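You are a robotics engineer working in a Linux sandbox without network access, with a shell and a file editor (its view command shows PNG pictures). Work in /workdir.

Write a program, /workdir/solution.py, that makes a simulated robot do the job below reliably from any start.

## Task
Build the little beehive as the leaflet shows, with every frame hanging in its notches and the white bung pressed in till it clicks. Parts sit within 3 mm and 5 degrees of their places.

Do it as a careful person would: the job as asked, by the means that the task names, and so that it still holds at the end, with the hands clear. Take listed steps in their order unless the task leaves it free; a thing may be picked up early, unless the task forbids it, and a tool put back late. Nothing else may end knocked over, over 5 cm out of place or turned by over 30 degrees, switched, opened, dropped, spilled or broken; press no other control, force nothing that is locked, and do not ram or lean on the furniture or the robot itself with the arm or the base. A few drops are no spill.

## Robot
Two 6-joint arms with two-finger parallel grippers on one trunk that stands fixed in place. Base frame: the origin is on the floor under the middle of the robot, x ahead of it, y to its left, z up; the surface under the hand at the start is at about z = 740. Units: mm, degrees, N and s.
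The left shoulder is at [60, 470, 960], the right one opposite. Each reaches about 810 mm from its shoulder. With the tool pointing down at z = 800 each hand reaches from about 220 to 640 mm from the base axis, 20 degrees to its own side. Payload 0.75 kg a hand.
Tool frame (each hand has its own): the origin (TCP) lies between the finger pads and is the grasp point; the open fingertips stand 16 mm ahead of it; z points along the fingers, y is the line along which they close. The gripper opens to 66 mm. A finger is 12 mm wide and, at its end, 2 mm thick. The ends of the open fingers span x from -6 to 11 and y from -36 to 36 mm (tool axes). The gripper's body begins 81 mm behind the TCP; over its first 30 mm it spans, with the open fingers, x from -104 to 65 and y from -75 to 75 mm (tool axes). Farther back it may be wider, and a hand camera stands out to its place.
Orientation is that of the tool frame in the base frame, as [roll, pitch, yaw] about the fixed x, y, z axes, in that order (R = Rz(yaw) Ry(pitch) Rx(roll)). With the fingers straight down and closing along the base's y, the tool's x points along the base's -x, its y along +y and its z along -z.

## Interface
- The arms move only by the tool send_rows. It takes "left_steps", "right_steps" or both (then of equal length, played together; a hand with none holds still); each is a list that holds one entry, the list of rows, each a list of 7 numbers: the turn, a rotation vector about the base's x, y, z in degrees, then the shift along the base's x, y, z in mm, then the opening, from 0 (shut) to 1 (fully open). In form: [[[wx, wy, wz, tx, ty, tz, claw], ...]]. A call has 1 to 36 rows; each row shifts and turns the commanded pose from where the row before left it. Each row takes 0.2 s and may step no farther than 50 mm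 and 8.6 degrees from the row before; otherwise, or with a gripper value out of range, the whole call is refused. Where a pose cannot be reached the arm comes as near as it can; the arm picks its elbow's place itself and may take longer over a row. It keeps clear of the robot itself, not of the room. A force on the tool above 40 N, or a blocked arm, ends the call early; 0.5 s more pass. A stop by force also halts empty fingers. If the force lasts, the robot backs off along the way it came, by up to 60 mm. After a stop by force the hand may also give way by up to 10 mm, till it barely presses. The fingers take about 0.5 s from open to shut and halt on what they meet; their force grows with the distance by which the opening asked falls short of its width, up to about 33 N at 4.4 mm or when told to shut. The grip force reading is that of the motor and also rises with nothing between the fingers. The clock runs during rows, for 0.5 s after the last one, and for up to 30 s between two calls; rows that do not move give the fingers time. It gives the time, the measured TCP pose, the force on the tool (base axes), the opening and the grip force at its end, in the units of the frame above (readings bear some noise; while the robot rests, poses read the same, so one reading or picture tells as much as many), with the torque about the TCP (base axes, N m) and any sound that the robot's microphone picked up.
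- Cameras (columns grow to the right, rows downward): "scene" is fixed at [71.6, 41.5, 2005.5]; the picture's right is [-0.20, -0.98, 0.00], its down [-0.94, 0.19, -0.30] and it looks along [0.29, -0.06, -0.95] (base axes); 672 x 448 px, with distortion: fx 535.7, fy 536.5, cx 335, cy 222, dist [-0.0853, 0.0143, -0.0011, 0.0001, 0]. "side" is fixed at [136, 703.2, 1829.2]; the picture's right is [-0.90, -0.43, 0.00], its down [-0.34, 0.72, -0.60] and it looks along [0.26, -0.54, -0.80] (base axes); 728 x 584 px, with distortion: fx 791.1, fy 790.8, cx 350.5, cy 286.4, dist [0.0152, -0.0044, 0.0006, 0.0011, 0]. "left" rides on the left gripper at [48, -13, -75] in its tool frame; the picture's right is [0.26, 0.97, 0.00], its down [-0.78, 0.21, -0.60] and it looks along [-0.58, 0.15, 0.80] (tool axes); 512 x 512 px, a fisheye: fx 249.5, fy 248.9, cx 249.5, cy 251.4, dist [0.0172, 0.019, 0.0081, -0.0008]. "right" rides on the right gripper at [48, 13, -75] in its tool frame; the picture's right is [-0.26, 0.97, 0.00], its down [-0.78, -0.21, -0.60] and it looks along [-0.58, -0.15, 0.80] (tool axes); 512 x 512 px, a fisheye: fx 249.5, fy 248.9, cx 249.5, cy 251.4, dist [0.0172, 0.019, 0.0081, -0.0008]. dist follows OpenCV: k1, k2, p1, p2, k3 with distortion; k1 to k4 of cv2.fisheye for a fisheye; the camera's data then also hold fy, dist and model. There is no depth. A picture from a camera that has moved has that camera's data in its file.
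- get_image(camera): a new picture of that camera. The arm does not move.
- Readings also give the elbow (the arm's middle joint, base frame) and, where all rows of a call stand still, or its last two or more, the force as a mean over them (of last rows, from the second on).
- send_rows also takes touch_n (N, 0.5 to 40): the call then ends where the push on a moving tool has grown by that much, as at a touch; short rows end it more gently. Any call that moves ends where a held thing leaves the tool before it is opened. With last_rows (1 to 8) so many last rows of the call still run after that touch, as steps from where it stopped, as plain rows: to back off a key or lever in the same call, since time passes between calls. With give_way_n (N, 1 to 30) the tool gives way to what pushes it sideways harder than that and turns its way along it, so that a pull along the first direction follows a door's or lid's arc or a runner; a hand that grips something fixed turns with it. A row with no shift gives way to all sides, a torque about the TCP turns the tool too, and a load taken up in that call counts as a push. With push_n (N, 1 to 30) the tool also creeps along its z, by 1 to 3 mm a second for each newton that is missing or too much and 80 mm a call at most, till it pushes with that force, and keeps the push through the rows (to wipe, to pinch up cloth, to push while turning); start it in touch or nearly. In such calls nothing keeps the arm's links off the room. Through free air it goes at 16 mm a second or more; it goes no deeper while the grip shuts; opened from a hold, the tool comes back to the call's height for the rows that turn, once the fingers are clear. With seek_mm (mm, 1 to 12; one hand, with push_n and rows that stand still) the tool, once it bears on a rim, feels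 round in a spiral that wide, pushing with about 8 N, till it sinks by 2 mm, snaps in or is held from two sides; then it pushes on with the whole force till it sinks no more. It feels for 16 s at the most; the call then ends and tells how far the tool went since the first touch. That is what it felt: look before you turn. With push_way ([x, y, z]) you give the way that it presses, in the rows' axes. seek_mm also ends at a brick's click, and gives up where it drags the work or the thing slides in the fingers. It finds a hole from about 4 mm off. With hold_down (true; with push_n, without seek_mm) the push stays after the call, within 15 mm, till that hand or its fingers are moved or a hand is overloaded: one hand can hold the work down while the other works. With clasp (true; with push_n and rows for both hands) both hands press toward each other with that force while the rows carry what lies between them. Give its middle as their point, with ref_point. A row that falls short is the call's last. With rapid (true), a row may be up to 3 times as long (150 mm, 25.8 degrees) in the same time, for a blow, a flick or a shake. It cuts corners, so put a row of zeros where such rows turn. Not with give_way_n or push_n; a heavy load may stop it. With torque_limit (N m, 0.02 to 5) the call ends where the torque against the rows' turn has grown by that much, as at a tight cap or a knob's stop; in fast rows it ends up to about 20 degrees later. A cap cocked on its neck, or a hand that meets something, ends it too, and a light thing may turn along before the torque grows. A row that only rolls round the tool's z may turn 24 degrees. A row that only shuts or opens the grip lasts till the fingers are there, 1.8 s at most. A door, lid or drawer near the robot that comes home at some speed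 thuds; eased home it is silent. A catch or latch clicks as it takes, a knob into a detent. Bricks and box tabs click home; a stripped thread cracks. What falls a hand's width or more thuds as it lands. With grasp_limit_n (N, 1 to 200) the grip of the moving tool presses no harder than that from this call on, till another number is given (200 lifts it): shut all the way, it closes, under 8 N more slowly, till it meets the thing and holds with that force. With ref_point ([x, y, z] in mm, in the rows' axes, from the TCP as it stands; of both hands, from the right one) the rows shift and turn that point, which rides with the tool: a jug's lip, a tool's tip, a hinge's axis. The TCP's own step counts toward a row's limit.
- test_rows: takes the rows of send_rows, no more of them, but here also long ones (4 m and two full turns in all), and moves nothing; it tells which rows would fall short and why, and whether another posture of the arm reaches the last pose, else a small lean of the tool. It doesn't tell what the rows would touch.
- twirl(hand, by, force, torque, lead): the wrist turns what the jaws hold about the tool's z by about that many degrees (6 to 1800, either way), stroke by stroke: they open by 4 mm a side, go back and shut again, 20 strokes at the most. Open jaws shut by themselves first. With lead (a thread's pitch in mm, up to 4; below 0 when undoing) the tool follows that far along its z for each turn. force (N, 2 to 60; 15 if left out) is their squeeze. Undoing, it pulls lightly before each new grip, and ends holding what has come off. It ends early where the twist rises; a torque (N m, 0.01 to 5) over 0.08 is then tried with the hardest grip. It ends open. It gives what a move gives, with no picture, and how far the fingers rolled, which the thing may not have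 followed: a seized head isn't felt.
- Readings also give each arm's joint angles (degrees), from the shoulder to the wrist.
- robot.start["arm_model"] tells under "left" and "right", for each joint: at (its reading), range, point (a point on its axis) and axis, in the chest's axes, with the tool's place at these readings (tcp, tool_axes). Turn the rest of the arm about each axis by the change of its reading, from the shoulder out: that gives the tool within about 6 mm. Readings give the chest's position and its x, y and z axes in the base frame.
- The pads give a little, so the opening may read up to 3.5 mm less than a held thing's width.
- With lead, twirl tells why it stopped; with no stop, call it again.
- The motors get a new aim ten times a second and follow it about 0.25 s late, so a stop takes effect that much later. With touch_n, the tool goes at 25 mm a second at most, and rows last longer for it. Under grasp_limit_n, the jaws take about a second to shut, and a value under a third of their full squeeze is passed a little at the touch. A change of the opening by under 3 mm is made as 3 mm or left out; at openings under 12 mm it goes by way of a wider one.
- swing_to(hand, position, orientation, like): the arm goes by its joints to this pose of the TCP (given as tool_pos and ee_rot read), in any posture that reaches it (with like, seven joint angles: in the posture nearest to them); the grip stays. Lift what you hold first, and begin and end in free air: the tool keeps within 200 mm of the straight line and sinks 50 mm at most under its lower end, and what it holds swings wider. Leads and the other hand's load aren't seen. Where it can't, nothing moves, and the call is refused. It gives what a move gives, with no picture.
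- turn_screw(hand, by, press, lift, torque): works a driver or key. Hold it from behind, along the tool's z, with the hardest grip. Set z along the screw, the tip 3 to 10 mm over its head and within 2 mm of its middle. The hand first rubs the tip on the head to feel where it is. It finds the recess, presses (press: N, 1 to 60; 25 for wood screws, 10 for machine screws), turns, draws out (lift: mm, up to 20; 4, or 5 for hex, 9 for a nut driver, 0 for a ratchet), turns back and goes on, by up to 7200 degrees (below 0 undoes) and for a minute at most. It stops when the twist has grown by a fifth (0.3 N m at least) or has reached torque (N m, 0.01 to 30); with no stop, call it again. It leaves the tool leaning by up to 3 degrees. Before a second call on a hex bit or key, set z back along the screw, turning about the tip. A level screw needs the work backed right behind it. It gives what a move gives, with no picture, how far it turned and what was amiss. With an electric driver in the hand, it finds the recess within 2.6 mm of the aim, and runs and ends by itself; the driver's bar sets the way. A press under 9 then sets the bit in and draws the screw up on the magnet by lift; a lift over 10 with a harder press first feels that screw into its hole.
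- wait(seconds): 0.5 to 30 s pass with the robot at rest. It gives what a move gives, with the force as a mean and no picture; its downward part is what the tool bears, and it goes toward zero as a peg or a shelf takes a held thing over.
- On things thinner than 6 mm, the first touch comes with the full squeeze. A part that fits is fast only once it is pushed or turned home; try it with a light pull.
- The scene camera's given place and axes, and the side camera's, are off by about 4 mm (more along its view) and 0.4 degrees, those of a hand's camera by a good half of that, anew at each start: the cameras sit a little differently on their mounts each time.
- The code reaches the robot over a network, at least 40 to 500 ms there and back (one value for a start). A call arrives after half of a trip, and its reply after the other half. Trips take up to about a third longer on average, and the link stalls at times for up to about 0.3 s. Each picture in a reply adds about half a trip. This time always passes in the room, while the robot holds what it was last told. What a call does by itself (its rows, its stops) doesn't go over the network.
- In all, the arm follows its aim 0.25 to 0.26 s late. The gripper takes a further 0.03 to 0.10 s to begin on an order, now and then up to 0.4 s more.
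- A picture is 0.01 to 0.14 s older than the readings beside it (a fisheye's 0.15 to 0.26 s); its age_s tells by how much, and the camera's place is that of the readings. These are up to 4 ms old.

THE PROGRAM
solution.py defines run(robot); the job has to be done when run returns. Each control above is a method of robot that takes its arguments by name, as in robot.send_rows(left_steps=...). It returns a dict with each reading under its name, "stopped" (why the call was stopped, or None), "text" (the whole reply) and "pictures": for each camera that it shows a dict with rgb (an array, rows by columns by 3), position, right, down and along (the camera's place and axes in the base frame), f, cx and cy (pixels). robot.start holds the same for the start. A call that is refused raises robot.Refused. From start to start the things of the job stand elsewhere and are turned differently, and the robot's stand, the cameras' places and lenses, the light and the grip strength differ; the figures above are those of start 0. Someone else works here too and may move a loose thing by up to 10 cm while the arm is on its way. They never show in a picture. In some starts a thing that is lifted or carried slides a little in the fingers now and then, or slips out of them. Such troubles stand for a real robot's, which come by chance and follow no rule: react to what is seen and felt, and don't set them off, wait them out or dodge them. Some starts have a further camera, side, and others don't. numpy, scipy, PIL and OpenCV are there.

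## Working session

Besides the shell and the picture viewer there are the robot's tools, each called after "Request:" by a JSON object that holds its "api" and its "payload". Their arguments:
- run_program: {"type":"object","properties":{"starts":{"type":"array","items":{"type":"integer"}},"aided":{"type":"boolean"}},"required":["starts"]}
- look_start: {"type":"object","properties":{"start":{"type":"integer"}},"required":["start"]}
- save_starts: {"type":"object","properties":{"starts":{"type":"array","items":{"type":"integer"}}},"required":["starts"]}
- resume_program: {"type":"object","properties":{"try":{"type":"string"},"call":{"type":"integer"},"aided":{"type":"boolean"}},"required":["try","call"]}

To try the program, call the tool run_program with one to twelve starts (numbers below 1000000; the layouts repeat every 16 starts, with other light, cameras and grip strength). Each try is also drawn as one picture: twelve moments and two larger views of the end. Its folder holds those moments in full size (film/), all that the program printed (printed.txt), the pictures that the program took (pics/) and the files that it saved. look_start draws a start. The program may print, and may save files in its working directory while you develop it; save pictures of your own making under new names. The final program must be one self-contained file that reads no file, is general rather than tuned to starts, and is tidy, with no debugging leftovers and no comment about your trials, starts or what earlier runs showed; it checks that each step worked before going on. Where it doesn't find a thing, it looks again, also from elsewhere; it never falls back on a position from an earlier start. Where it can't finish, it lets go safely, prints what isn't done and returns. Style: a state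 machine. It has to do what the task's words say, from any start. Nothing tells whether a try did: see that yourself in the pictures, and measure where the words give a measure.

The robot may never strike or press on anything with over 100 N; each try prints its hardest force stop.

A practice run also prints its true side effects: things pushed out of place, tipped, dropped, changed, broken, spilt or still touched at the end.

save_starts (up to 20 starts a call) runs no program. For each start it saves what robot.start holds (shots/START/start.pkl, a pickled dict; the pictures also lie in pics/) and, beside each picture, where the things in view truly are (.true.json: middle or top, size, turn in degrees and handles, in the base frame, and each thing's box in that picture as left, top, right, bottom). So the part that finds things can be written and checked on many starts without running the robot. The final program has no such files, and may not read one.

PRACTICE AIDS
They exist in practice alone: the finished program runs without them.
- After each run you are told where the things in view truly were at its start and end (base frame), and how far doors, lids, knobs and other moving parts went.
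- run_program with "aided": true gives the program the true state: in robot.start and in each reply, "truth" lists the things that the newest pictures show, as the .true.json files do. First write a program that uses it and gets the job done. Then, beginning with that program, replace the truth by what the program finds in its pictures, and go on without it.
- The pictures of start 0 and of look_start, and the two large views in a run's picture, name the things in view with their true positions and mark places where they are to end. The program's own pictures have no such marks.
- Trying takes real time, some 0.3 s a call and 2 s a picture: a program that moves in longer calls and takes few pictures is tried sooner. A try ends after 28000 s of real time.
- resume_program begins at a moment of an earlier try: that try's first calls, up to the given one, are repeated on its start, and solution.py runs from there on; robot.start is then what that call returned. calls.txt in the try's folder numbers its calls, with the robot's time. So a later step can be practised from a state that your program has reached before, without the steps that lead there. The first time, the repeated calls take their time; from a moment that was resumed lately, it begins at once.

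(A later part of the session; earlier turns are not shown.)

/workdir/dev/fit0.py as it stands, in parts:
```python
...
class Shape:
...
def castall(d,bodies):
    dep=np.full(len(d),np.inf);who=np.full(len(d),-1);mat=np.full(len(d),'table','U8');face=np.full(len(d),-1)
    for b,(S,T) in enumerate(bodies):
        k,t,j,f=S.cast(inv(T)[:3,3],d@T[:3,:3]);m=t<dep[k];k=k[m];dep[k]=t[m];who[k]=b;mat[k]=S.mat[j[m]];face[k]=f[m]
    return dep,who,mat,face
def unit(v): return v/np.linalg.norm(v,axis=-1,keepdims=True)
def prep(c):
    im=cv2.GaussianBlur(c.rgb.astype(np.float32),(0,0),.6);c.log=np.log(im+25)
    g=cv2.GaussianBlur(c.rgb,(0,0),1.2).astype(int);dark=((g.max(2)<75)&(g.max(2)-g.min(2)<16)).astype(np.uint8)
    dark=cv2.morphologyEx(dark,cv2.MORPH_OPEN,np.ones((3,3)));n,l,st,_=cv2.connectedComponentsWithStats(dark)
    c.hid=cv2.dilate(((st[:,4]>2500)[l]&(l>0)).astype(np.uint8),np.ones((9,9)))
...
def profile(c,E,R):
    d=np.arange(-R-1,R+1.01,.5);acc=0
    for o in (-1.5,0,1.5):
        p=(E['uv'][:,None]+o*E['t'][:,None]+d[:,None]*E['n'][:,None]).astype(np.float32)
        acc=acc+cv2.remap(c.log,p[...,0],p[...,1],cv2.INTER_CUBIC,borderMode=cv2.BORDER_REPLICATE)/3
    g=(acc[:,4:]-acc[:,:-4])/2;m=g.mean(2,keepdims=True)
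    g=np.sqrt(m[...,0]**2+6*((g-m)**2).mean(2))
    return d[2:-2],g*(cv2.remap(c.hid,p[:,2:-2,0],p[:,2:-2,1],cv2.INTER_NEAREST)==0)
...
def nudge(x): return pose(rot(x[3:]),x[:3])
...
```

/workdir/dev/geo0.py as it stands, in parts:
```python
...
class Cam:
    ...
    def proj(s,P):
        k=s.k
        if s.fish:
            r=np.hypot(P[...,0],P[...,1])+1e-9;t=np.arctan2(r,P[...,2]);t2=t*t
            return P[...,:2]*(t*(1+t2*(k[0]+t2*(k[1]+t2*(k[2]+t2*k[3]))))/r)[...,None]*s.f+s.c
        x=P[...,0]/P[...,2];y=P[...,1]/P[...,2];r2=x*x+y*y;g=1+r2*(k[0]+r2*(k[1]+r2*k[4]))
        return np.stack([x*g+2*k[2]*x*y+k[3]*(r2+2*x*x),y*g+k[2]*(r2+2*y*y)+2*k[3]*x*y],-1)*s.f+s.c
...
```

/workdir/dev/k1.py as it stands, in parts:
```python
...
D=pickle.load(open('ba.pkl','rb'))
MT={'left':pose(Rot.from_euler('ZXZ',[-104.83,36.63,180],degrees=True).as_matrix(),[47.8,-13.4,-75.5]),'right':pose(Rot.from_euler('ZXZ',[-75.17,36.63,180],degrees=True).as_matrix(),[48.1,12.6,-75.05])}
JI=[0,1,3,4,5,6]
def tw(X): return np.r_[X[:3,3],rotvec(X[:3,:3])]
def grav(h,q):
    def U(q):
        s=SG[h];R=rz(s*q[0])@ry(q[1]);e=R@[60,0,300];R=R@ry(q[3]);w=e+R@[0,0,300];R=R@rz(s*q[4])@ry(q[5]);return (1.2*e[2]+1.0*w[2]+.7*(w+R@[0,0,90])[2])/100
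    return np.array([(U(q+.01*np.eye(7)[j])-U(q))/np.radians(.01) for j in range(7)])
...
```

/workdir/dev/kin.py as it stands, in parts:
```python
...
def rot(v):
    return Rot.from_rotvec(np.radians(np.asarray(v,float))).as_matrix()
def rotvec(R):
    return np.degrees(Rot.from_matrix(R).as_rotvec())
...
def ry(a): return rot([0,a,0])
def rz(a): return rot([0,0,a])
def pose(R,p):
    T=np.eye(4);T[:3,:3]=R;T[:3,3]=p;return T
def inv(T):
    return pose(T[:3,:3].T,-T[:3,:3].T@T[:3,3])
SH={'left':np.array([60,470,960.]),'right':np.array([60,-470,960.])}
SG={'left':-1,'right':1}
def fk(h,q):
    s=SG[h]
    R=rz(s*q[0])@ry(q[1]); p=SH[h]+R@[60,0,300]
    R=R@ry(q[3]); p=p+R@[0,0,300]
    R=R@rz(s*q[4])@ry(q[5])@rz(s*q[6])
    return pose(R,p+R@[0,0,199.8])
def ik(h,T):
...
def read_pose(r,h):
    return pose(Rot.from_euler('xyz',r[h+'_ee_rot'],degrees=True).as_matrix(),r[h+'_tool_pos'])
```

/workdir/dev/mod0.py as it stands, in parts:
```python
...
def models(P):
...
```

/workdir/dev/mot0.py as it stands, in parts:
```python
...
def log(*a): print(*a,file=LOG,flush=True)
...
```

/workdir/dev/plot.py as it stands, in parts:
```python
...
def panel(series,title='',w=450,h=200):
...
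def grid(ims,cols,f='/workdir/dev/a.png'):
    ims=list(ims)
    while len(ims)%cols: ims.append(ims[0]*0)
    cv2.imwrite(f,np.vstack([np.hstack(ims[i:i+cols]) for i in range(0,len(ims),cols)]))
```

View /workdir/dev/a.png

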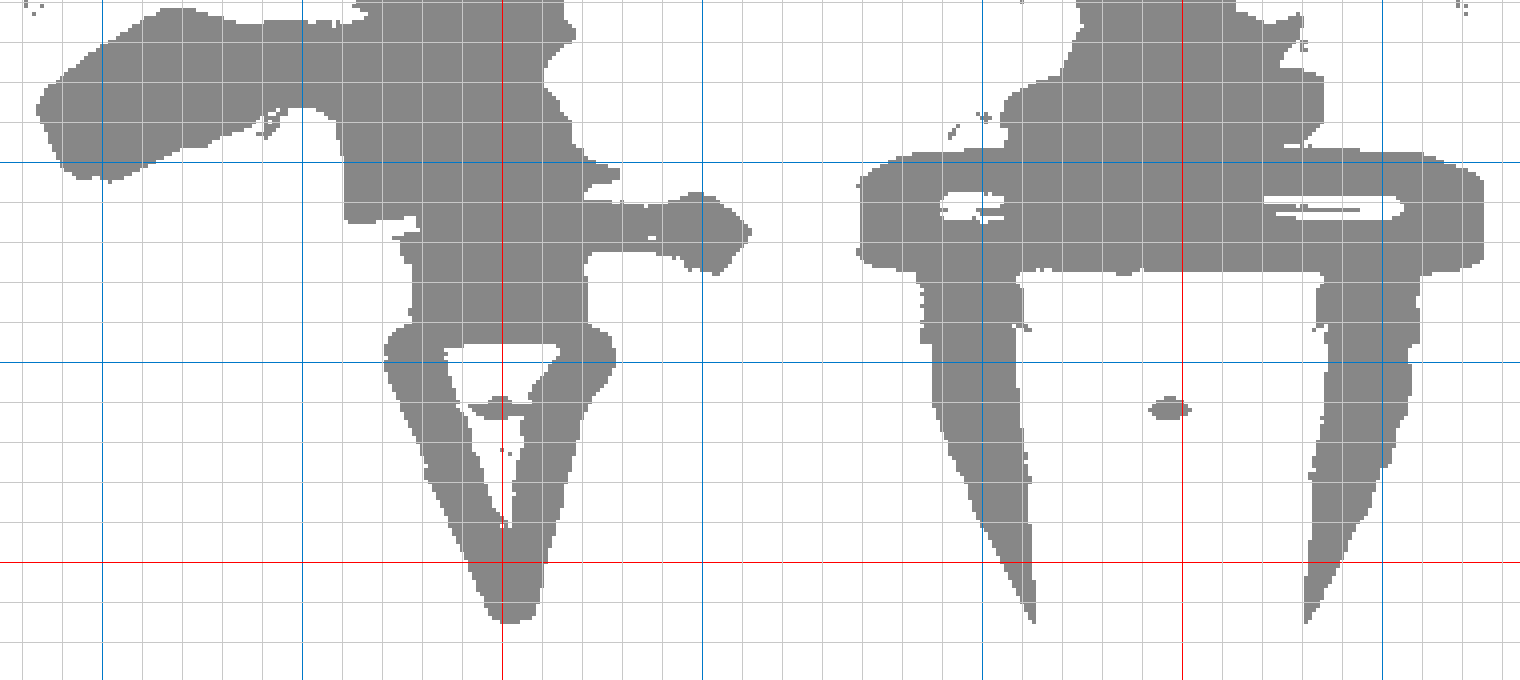

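```bash
cd /workdir/dev; grep -h -i "fall short" ../runs/*/*.txt | cut -c1-900 | head -3
cat > f1.py <<'E'
from k1 import *
from plot import *
def wt(A,B): return np.r_[(A-B)[:3,3],rotvec(A[:3,:3]@B[:3,:3].T)]
def jac(h,q): return np.array([wt(fk(h,q+.01*np.eye(7)[j]),fk(h,q))/.01 for j in JI]).T
E=[];DQ=[];G=[];C=[]
for f in sorted(glob.glob('../runs/007*/moves.pkl')):
    M=pickle.load(open(f,'rb'))
    for h in SH:
        m=[x for x in M if x[0]==h][:-7];A=read_pose(m[0][2],h)
        qr=np.array([ik(h,read_pose(x[2],h)) for x in m]);dq=np.diff(qr,axis=0)[:,JI];g=np.array([grav(h,q) for q in qr[1:]])[:,JI]
        def err(x):
            o=[ik(h,pose(a[1][:3,:3]@rot(x[3:6]),a[1][:3,3]+x[:3])) for a in m]
            return np.array([(a-b if a is not None else b*0) for a,b in zip(o,qr)])[1:,JI]
        def res(x): return np.r_[((err(x)-np.sign(dq)*(x[6:12]+abs(g)*[0,x[12],x[13],0,0,0])-[0,x[14],x[15],0,x[16],0])*(abs(dq)>1)).ravel()*8,x*.01]
        x=least_squares(res,np.zeros(17),loss='soft_l1').x
        print(f[-12:-10],h[0],wt(A,m[0][1]).round(1),x[:3].round(1),(m[0][1][:3,:3]@x[3:6]).round(1),x[6:].round(2))
        E+=list(err(x));DQ+=list(dq);G+=list(g)
E,DQ,G=map(np.array,(E,DQ,G))
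grid([panel([((G[m,j] if j in(1,2,3,4) else np.flatnonzero(m)),E[m,j].clip(-3,3),1) for m in (DQ[:,j]>1,DQ[:,j]<-1)],'q%d'%(j+1),420,220) for j in range(6)],3)
E
export OMP_NUM_THREADS=1 OPENBLAS_NUM_THREADS=1;python3 f1.py
```

```text
{'stopped': None, 'text': 'right hand would fall short: row 1 (row 1: the arm is stretched; short by 362.0 mm and 0.0 degrees; no clear posture reaches the last pose from here)', 'right hand would fall short': 'row 1 (row 1: the arm is stretched; short by 362.0 mm and 0.0 degrees; no clear posture reaches the last pose from here)', 'truth': [{'name': 'hive floor', 'centre': [489.0, -54.0, 809.0], 'size': [278.0, 148.0, 138.0], 'yaw': -85.0, 'tilt': 0, 'foot_top_z': [740.0, 878.0]}, {'name': 'notched side wall', 'centre': [531.0, 281.0, 798.0], 'size': [201.0, 10.0, 100.0], 'yaw': -90.0, 'tilt': 0, 'foot_top_z': [748.0, 848.0]}, {'name': 'notched side wall', 'centre': [583.0, 281.0, 798.0], 'size': [201.0, 10.0, 100.0], 'yaw': -90.0, 'tilt': 0, 'foot_top_z': [748.0, 848.0]}, {'name': 'end wall', 'centre': [479.0, 213.0, 798.0], 'size': [112.0, 10.0, 100.0], 'yaw': -90.0, 'tilt': 0, 'foot_
13 l [  0.9  -2.7 -11.5   1.2   1.6   0.4] [-0.2  0.   0.4] [ 0.1  0.  -0.2] [ 0.13  0.27  0.34  0.14  0.28  0.11  0.07  0.03 -1.29 -0.42  0.1 ]
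13 r [  1.4   2.  -10.7  -1.3   1.5  -0.2] [ 0.1 -0.6 -0.1] [-0. -0.  0.] [ 0.15 -0.72  2.01  0.21  0.24  0.19  0.16 -0.31 -1.51 -0.5   0.09]
15 l [  3.2  -0.3 -10.6   1.1   1.4   0.6] [ 0.5 -0.  -1. ] [ 0. -0. -0.] [ 0.13 -0.31  1.79  0.28  0.26  0.16  0.13 -0.27 -1.18 -0.57 -0.05]
15 r [  2.    3.6 -10.5  -1.    1.1  -0.1] [0.  0.1 1.2] [0.  0.  0.2] [ 0.15 -0.39 -2.25  0.22  0.33  0.12  0.15  0.57 -1.17 -0.75  0.21]
39 l [  0.7  -2.1 -10.3   1.3   1.5  -0. ] [-0.1 -0.5 -1.1] [ 0.  -0.1 -0.2] [ 0.16  0.04 -4.74  0.23  0.33  0.2   0.1   1.05 -1.21 -0.37 -0.12]
39 r [  1.1   2.1 -10.2  -1.1   1.3  -0.3] [ 0.4 -0.9  0.6] [-0.1  0.   0. ] [ 0.14 -1.    0.56  0.29  0.24  0.15  0.19  0.   -1.58 -0.45  0.14]
t4 l [  0.8  -2.  -10.8   1.3   1.5   0.2] [-0.3 -0.6 -1.2] [0.1 0.  0.1] [ 0.16  0.22  0.44  0.17  0.2   0.24  0.08  0.   -1.18 -0.35 -0.15]
t4 r [  1.4   2.5 -11.1  -1.3   1.6  -0.1] [ 0.5 -0.   0.8] [ 0.  -0.   0.1] [ 0.14 -0.63  0.87  0.22  0.3   0.22  0.16 -0.07 -1.51 -0.49  0.11]
```

View /workdir/dev/a.png

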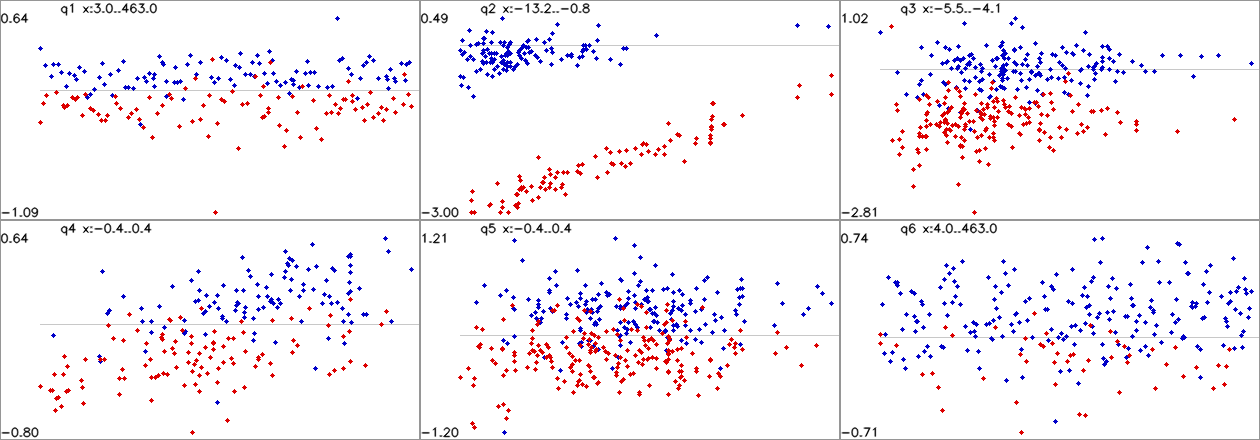

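```bash
cd /workdir/dev; cat > f2.py <<'E'
from k1 import *
from plot import *
ims=[]
for s,h in ((3,'left'),(9,'right')):
    M=pickle.load(open(f'../runs/006_start{s}/log.pkl','rb'));qc=np.array([m[h=='right'] for m in M]);qr=np.array([ik(h,read_pose(m[2],h)) for m in M])
    ims+=[panel([qc[:,j]-qc[:,j].mean(),qr[:,j]-qr[:,j].mean()],'q%d'%(j+1),480,220) for j in JI]
grid(ims,3)
E
python3 f2.py
```

```text
(no output)
```

View /workdir/dev/a.png

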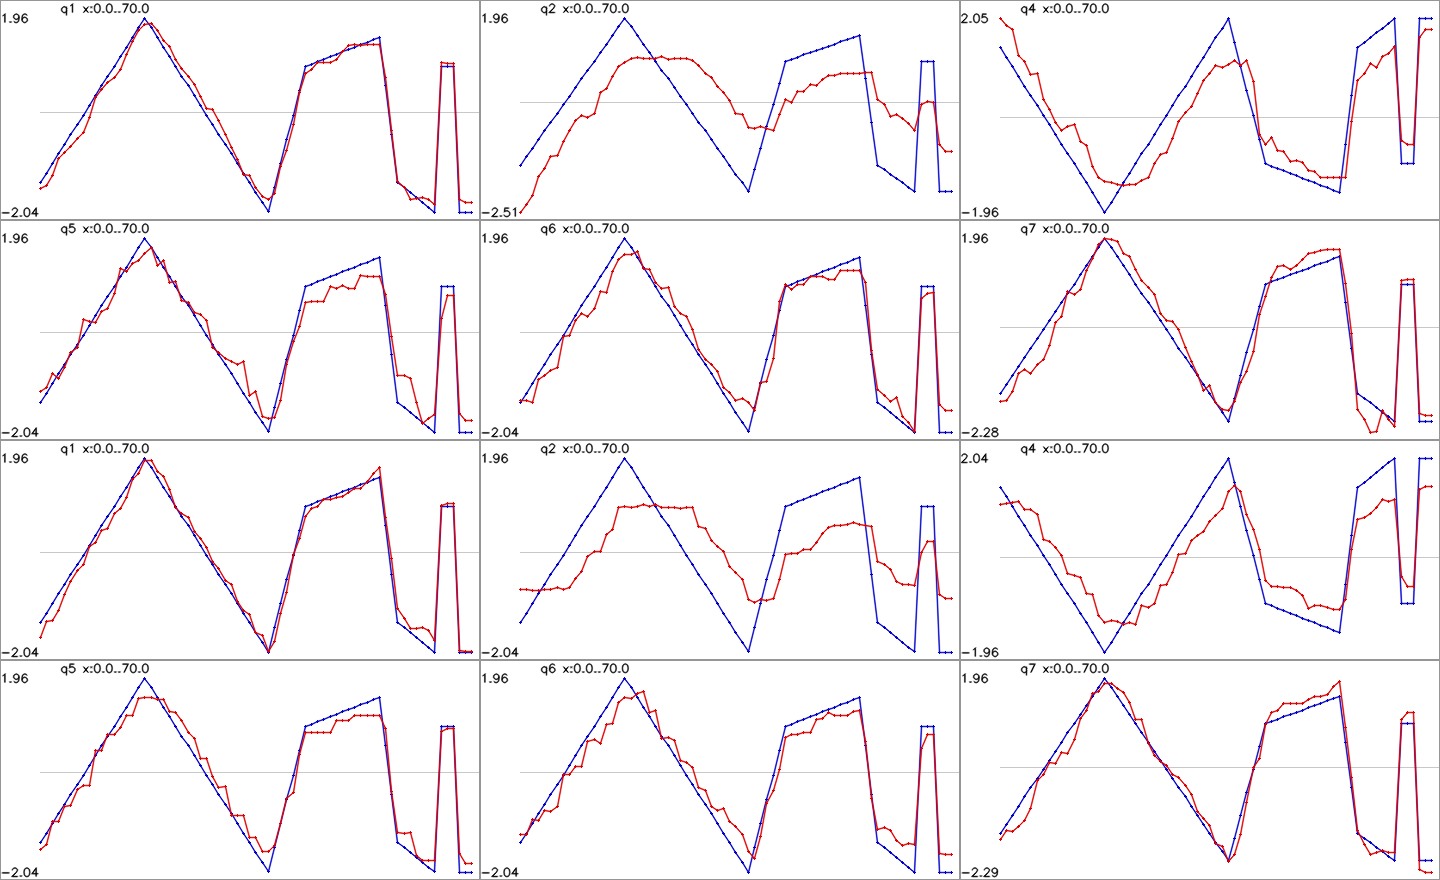

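```bash
cd /workdir/dev; cat > g2.py <<'E'
from k1 import *
def fk2(h,q,x):
    s=SG[h];q=q+np.insert(x[:6],2,0)
    return pose(rot([x[15],x[16],0]),SH[h]+x[12:15])@pose(np.eye(3),-SH[h])@fk(h,q)@nudge(x[6:12])
F=np.array([[-28,37.5,-48],[-4,33.3,15],[8,33.3,15.5],[19,36.5,-34],[28,37.5,-50]])
ims=[]
for d,s in zip(D,(4,13,15)):
  for h in SH:
    V=[v for v in d['V'] if v['h']==h and v['q'][0]>.62];Q=[ik(h,v['T0']@inv(MT[h])) for v in V];pr=np.r_[[3]*6,[5]*3,[.3]*3,[5]*3,1,1]
    x=least_squares(lambda x:np.r_[(np.array([tw(inv(fk2(h,q,x))@v['T']@inv(MT[h])) for q,v in zip(Q,V)])*[2,2,2,8,8,8]).ravel(),x/pr],np.zeros(17),loss='soft_l1').x;print(s,h,x[6:].round(1))
    c=Cam(pickle.load(open(f'../shots/{s}/start.pkl','rb'))['pictures'][h]);im=cv2.resize((255*(c.rgb[160:440,110:430,::-1]/255)**.7).astype(np.uint8),None,fx=1.6,fy=1.6,interpolation=cv2.INTER_CUBIC)
    for M,col in ((MT[h],(0,0,255)),(nudge(x[6:12])@MT[h],(0,255,0))):
        for sg in (1,-1):
            Pn=np.vstack([np.linspace(a,b,12) for a,b in zip(F,F[1:])])*[1,sg,1]
            cv2.polylines(im,[(((c.proj(app(inv(M),Pn))-[110,160]+.5)*1.6-.5)*16).astype(np.int32)],False,col,1,cv2.LINE_AA,4)
    ims.append(im)
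cv2.imwrite('a.png',np.vstack([np.hstack(ims[0::2]),np.hstack(ims[1::2])]))
E
export OMP_NUM_THREADS=1 OPENBLAS_NUM_THREADS=1;python3 g2.py
```

```text
4 left [ 0.7  2.7  0.  -0.1 -0.2 -0.  -9.5  1.2 -0.8  0.   0.2]
4 right [ 0.6 -1.6 -1.7  0.   0.  -0.  -4.9 -2.3  0.1  0.5 -0.6]
13 left [ 0.8 -1.3 -0.7  0.2 -0.1 -0.   5.2  1.3 -0.  -0.   0.2]
13 right [ 1.3 -0.5 -0.2 -0.1  0.3  0.  -6.4 -1.9  1.2  0.2 -0.1]
15 left [-0.9  3.9  0.4 -0.  -0.2 -0.  -2.2 -2.   0.   0.2 -0.2]
15 right [-4.7 -0.5  2.6 -0.1 -0.1 -0.  -6.   1.4 -0.8  0.   0.1]
```

View /workdir/dev/a.png

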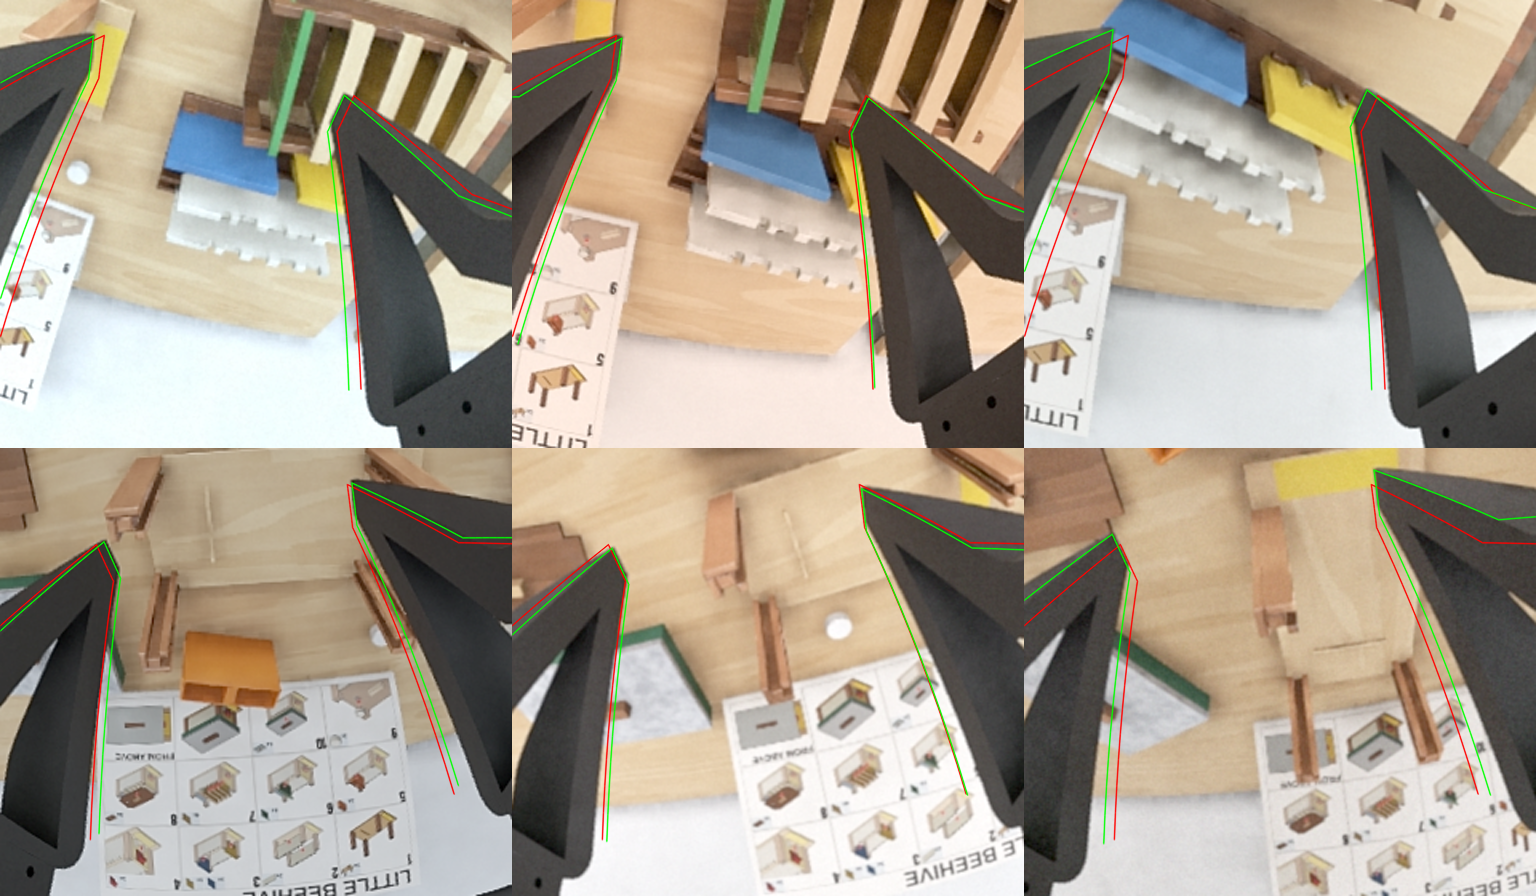

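```bash
cd /workdir/dev; cat > g3.py <<'E'
from k1 import *
c=Cam(pickle.load(open('../shots/0/start.pkl','rb'))['pictures']['side'])
uv=np.array([(77,118),(247,-5),(316,140),(181,263)])
def P4(x): return app(pose(rz(x[2])@ry(-x[3]),[x[0],x[1],742]),[[x[5],x[4],0],[x[5],-x[4],0],[0,-x[4],0],[0,x[4],0]])
r=least_squares(lambda x:(c.proj(app(inv(c.T),P4(x)))-uv).ravel(),[750,0,0,55,180,250]);print(r.x,r.fun)
# finger outline
def fk2(h,q,x):
    s=SG[h];q=q+np.insert(x[:6],2,0)
    return pose(rot([x[15],x[16],0]),SH[h]+x[12:15])@pose(np.eye(3),-SH[h])@fk(h,q)@nudge(x[6:12])
CS=[]
for d in D[:4]:
  for h in SH:
    V=[v for v in d['V'] if v['h']==h and v['q'][0]>.62];Q=[ik(h,v['T0']@inv(MT[h])) for v in V];pr=np.r_[[3]*6,[5]*3,[.3]*3,[5]*3,1,1]
    x=least_squares(lambda x:np.r_[(np.array([tw(inv(fk2(h,q,x))@v['T']@inv(MT[h])) for q,v in zip(Q,V)])*[2,2,2,8,8,8]).ravel(),x/pr],np.zeros(17),loss='soft_l1').x
    for v in V[:3]:
        c=Cam(list(pickle.load(open(v['f'],'rb'))['pictures'].values())[0]);prep(c);c.hid*=0;CS.append((c,nudge(x[6:12])@MT[h]))
F0=np.array([[-15,35.6,-15],[-4.5,33.3,15],[8.3,33.3,15.5],[9,34.5,15],[14,44,-8]]);F=F0.copy()
def pts(F,c,M):
    t=np.linspace(.2,.8,6)[:,None];o=[]
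    for e in (0,.01): o.append(c.proj(app(inv(M),np.vstack([(F[a]+(t+e)*(F[a+1]-F[a]))*[1,s,1] for a in (0,1,3) for s in (1,-1)]))))
    return o[0],unit(o[1]-o[0])
for it in range(3):
    O=[]
    for c,M in CS:
        uv,t=pts(F,c,M);n=np.c_[-t[:,1],t[:,0]];d,g=profile(c,dict(uv=uv,t=t,n=n),6);O.append((uv+n*d[g.argmax(1)][:,None],n))
    f=lambda x:np.concatenate([((pts(x.reshape(5,3),c,M)[0]-u)*n).sum(1) for (c,M),(u,n) in zip(CS,O)]+[((x.reshape(5,3)-F0)*[1,1,5]).ravel()])
    r=least_squares(f,F.ravel(),loss='soft_l1');F=r.x.reshape(5,3)
print(F.round(1),np.median(abs(r.fun)))
# palette
SHP={k:Shape(v) for k,v in models(P).items()};S={}
for d in D:
    for v in [v for v in d['V'] if v['q'][0]>.62][::3]:
        c=Cam(list(pickle.load(open(v['f'],'rb'))['pictures'].values())[0]);prep(c);c.T=v['T']
        uv=np.stack(np.meshgrid(np.arange(0,512,3),np.arange(0,512,3)),-1).reshape(-1,2);uv=uv[(c.hid[uv[:,1],uv[:,0]]==0)&(np.hypot(*(uv-c.c).T)<280)];r=c.ray(uv)
        dep,who,mat,face=castall(r,[(SHP[k],inv(c.T)@X) for k,X in d['W']]);L=c.rgb[uv[:,1],uv[:,0]]*1.
        rw=r@c.T[:3,:3].T;g=c.T[:3,3]+rw*((740-c.T[2,3])/rw[:,2:]);tb=(who<0)&(rw[:,2]<0)&(g[:,0]>330)&(g[:,0]<680)&(abs(g[:,1])<450)
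        L*=np.array([200,165,120])/np.median(L[tb],0)
        for m in set(mat): S.setdefault(m,[]).append(L[tb if m=='table' else mat==m])
for m,v in S.items():
    v=np.vstack(v);v=v[np.argsort(v.sum(1))];n=len(v);print('%-7s'%m,*[np.median(v[int(a*n):int(b*n)],0).astype(int) for a,b in ((.05,.2),(.4,.6),(.8,.95),(.95,1))])
E
export OMP_NUM_THREADS=1 OPENBLAS_NUM_THREADS=1;python3 g3.py
```

```text
[ 737.72399714 -143.16151527  -10.68429795   59.81341471  199.03092553  300.84436045] [ 1.81545257 -1.54437673 -1.45314329  1.06579663  1.23455667 -1.53824295 -1.71511779  2.04979129]
[[-13.7  36.6 -15. ]
 [ -1.5  32.9  15.8]
 [  8.4  33.1  15.7]
 [  7.9  37.1  15. ]
 [ 12.5  46.8  -8. ]] 0.49279427193981146
yellow  [177 138  41] [222 190  67] [240 212  85] [256 234 108]
table   [153 120  85] [200 165 120] [217 186 141] [227 200 158]
walnut  [46 28 16] [95 64 45] [151 108  81] [172 136 114]
green   [28 33 11] [51 62 31] [ 93 164  97] [144 186 136]
pine    [183 149 108] [213 182 137] [224 197 153] [233 207 164]
cedar   [77 44 25] [154 102  67] [198 143 101] [216 167 128]
lime    [83 60 36] [223 194 152] [242 221 185] [265 245 214]
red     [86 19 11] [184  58  49] [217  97  90] [232 134 129]
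wax     [43 26  4] [75 50 12] [111  82  35] [212 177  69]
bottle  [34 50 32] [46 69 49] [72 94 71] [115 116  96]
white   [120 113 100] [197 191 177] [246 245 237] [290 295 284]
orange  [66 18  3] [177  88  31] [236 146  64] [251 174  98]
zinc    [173 174 172] [195 201 207] [210 218 225] [221 228 236]
blue    [39 62 90] [ 61 104 152] [ 87 135 190] [117 171 225]
any     [63 40 21] [130  98  69] [173 136  98] [185 157 129]
steel   [59 38 14] [87 64 38] [155 129  81] [193 174 139]
```

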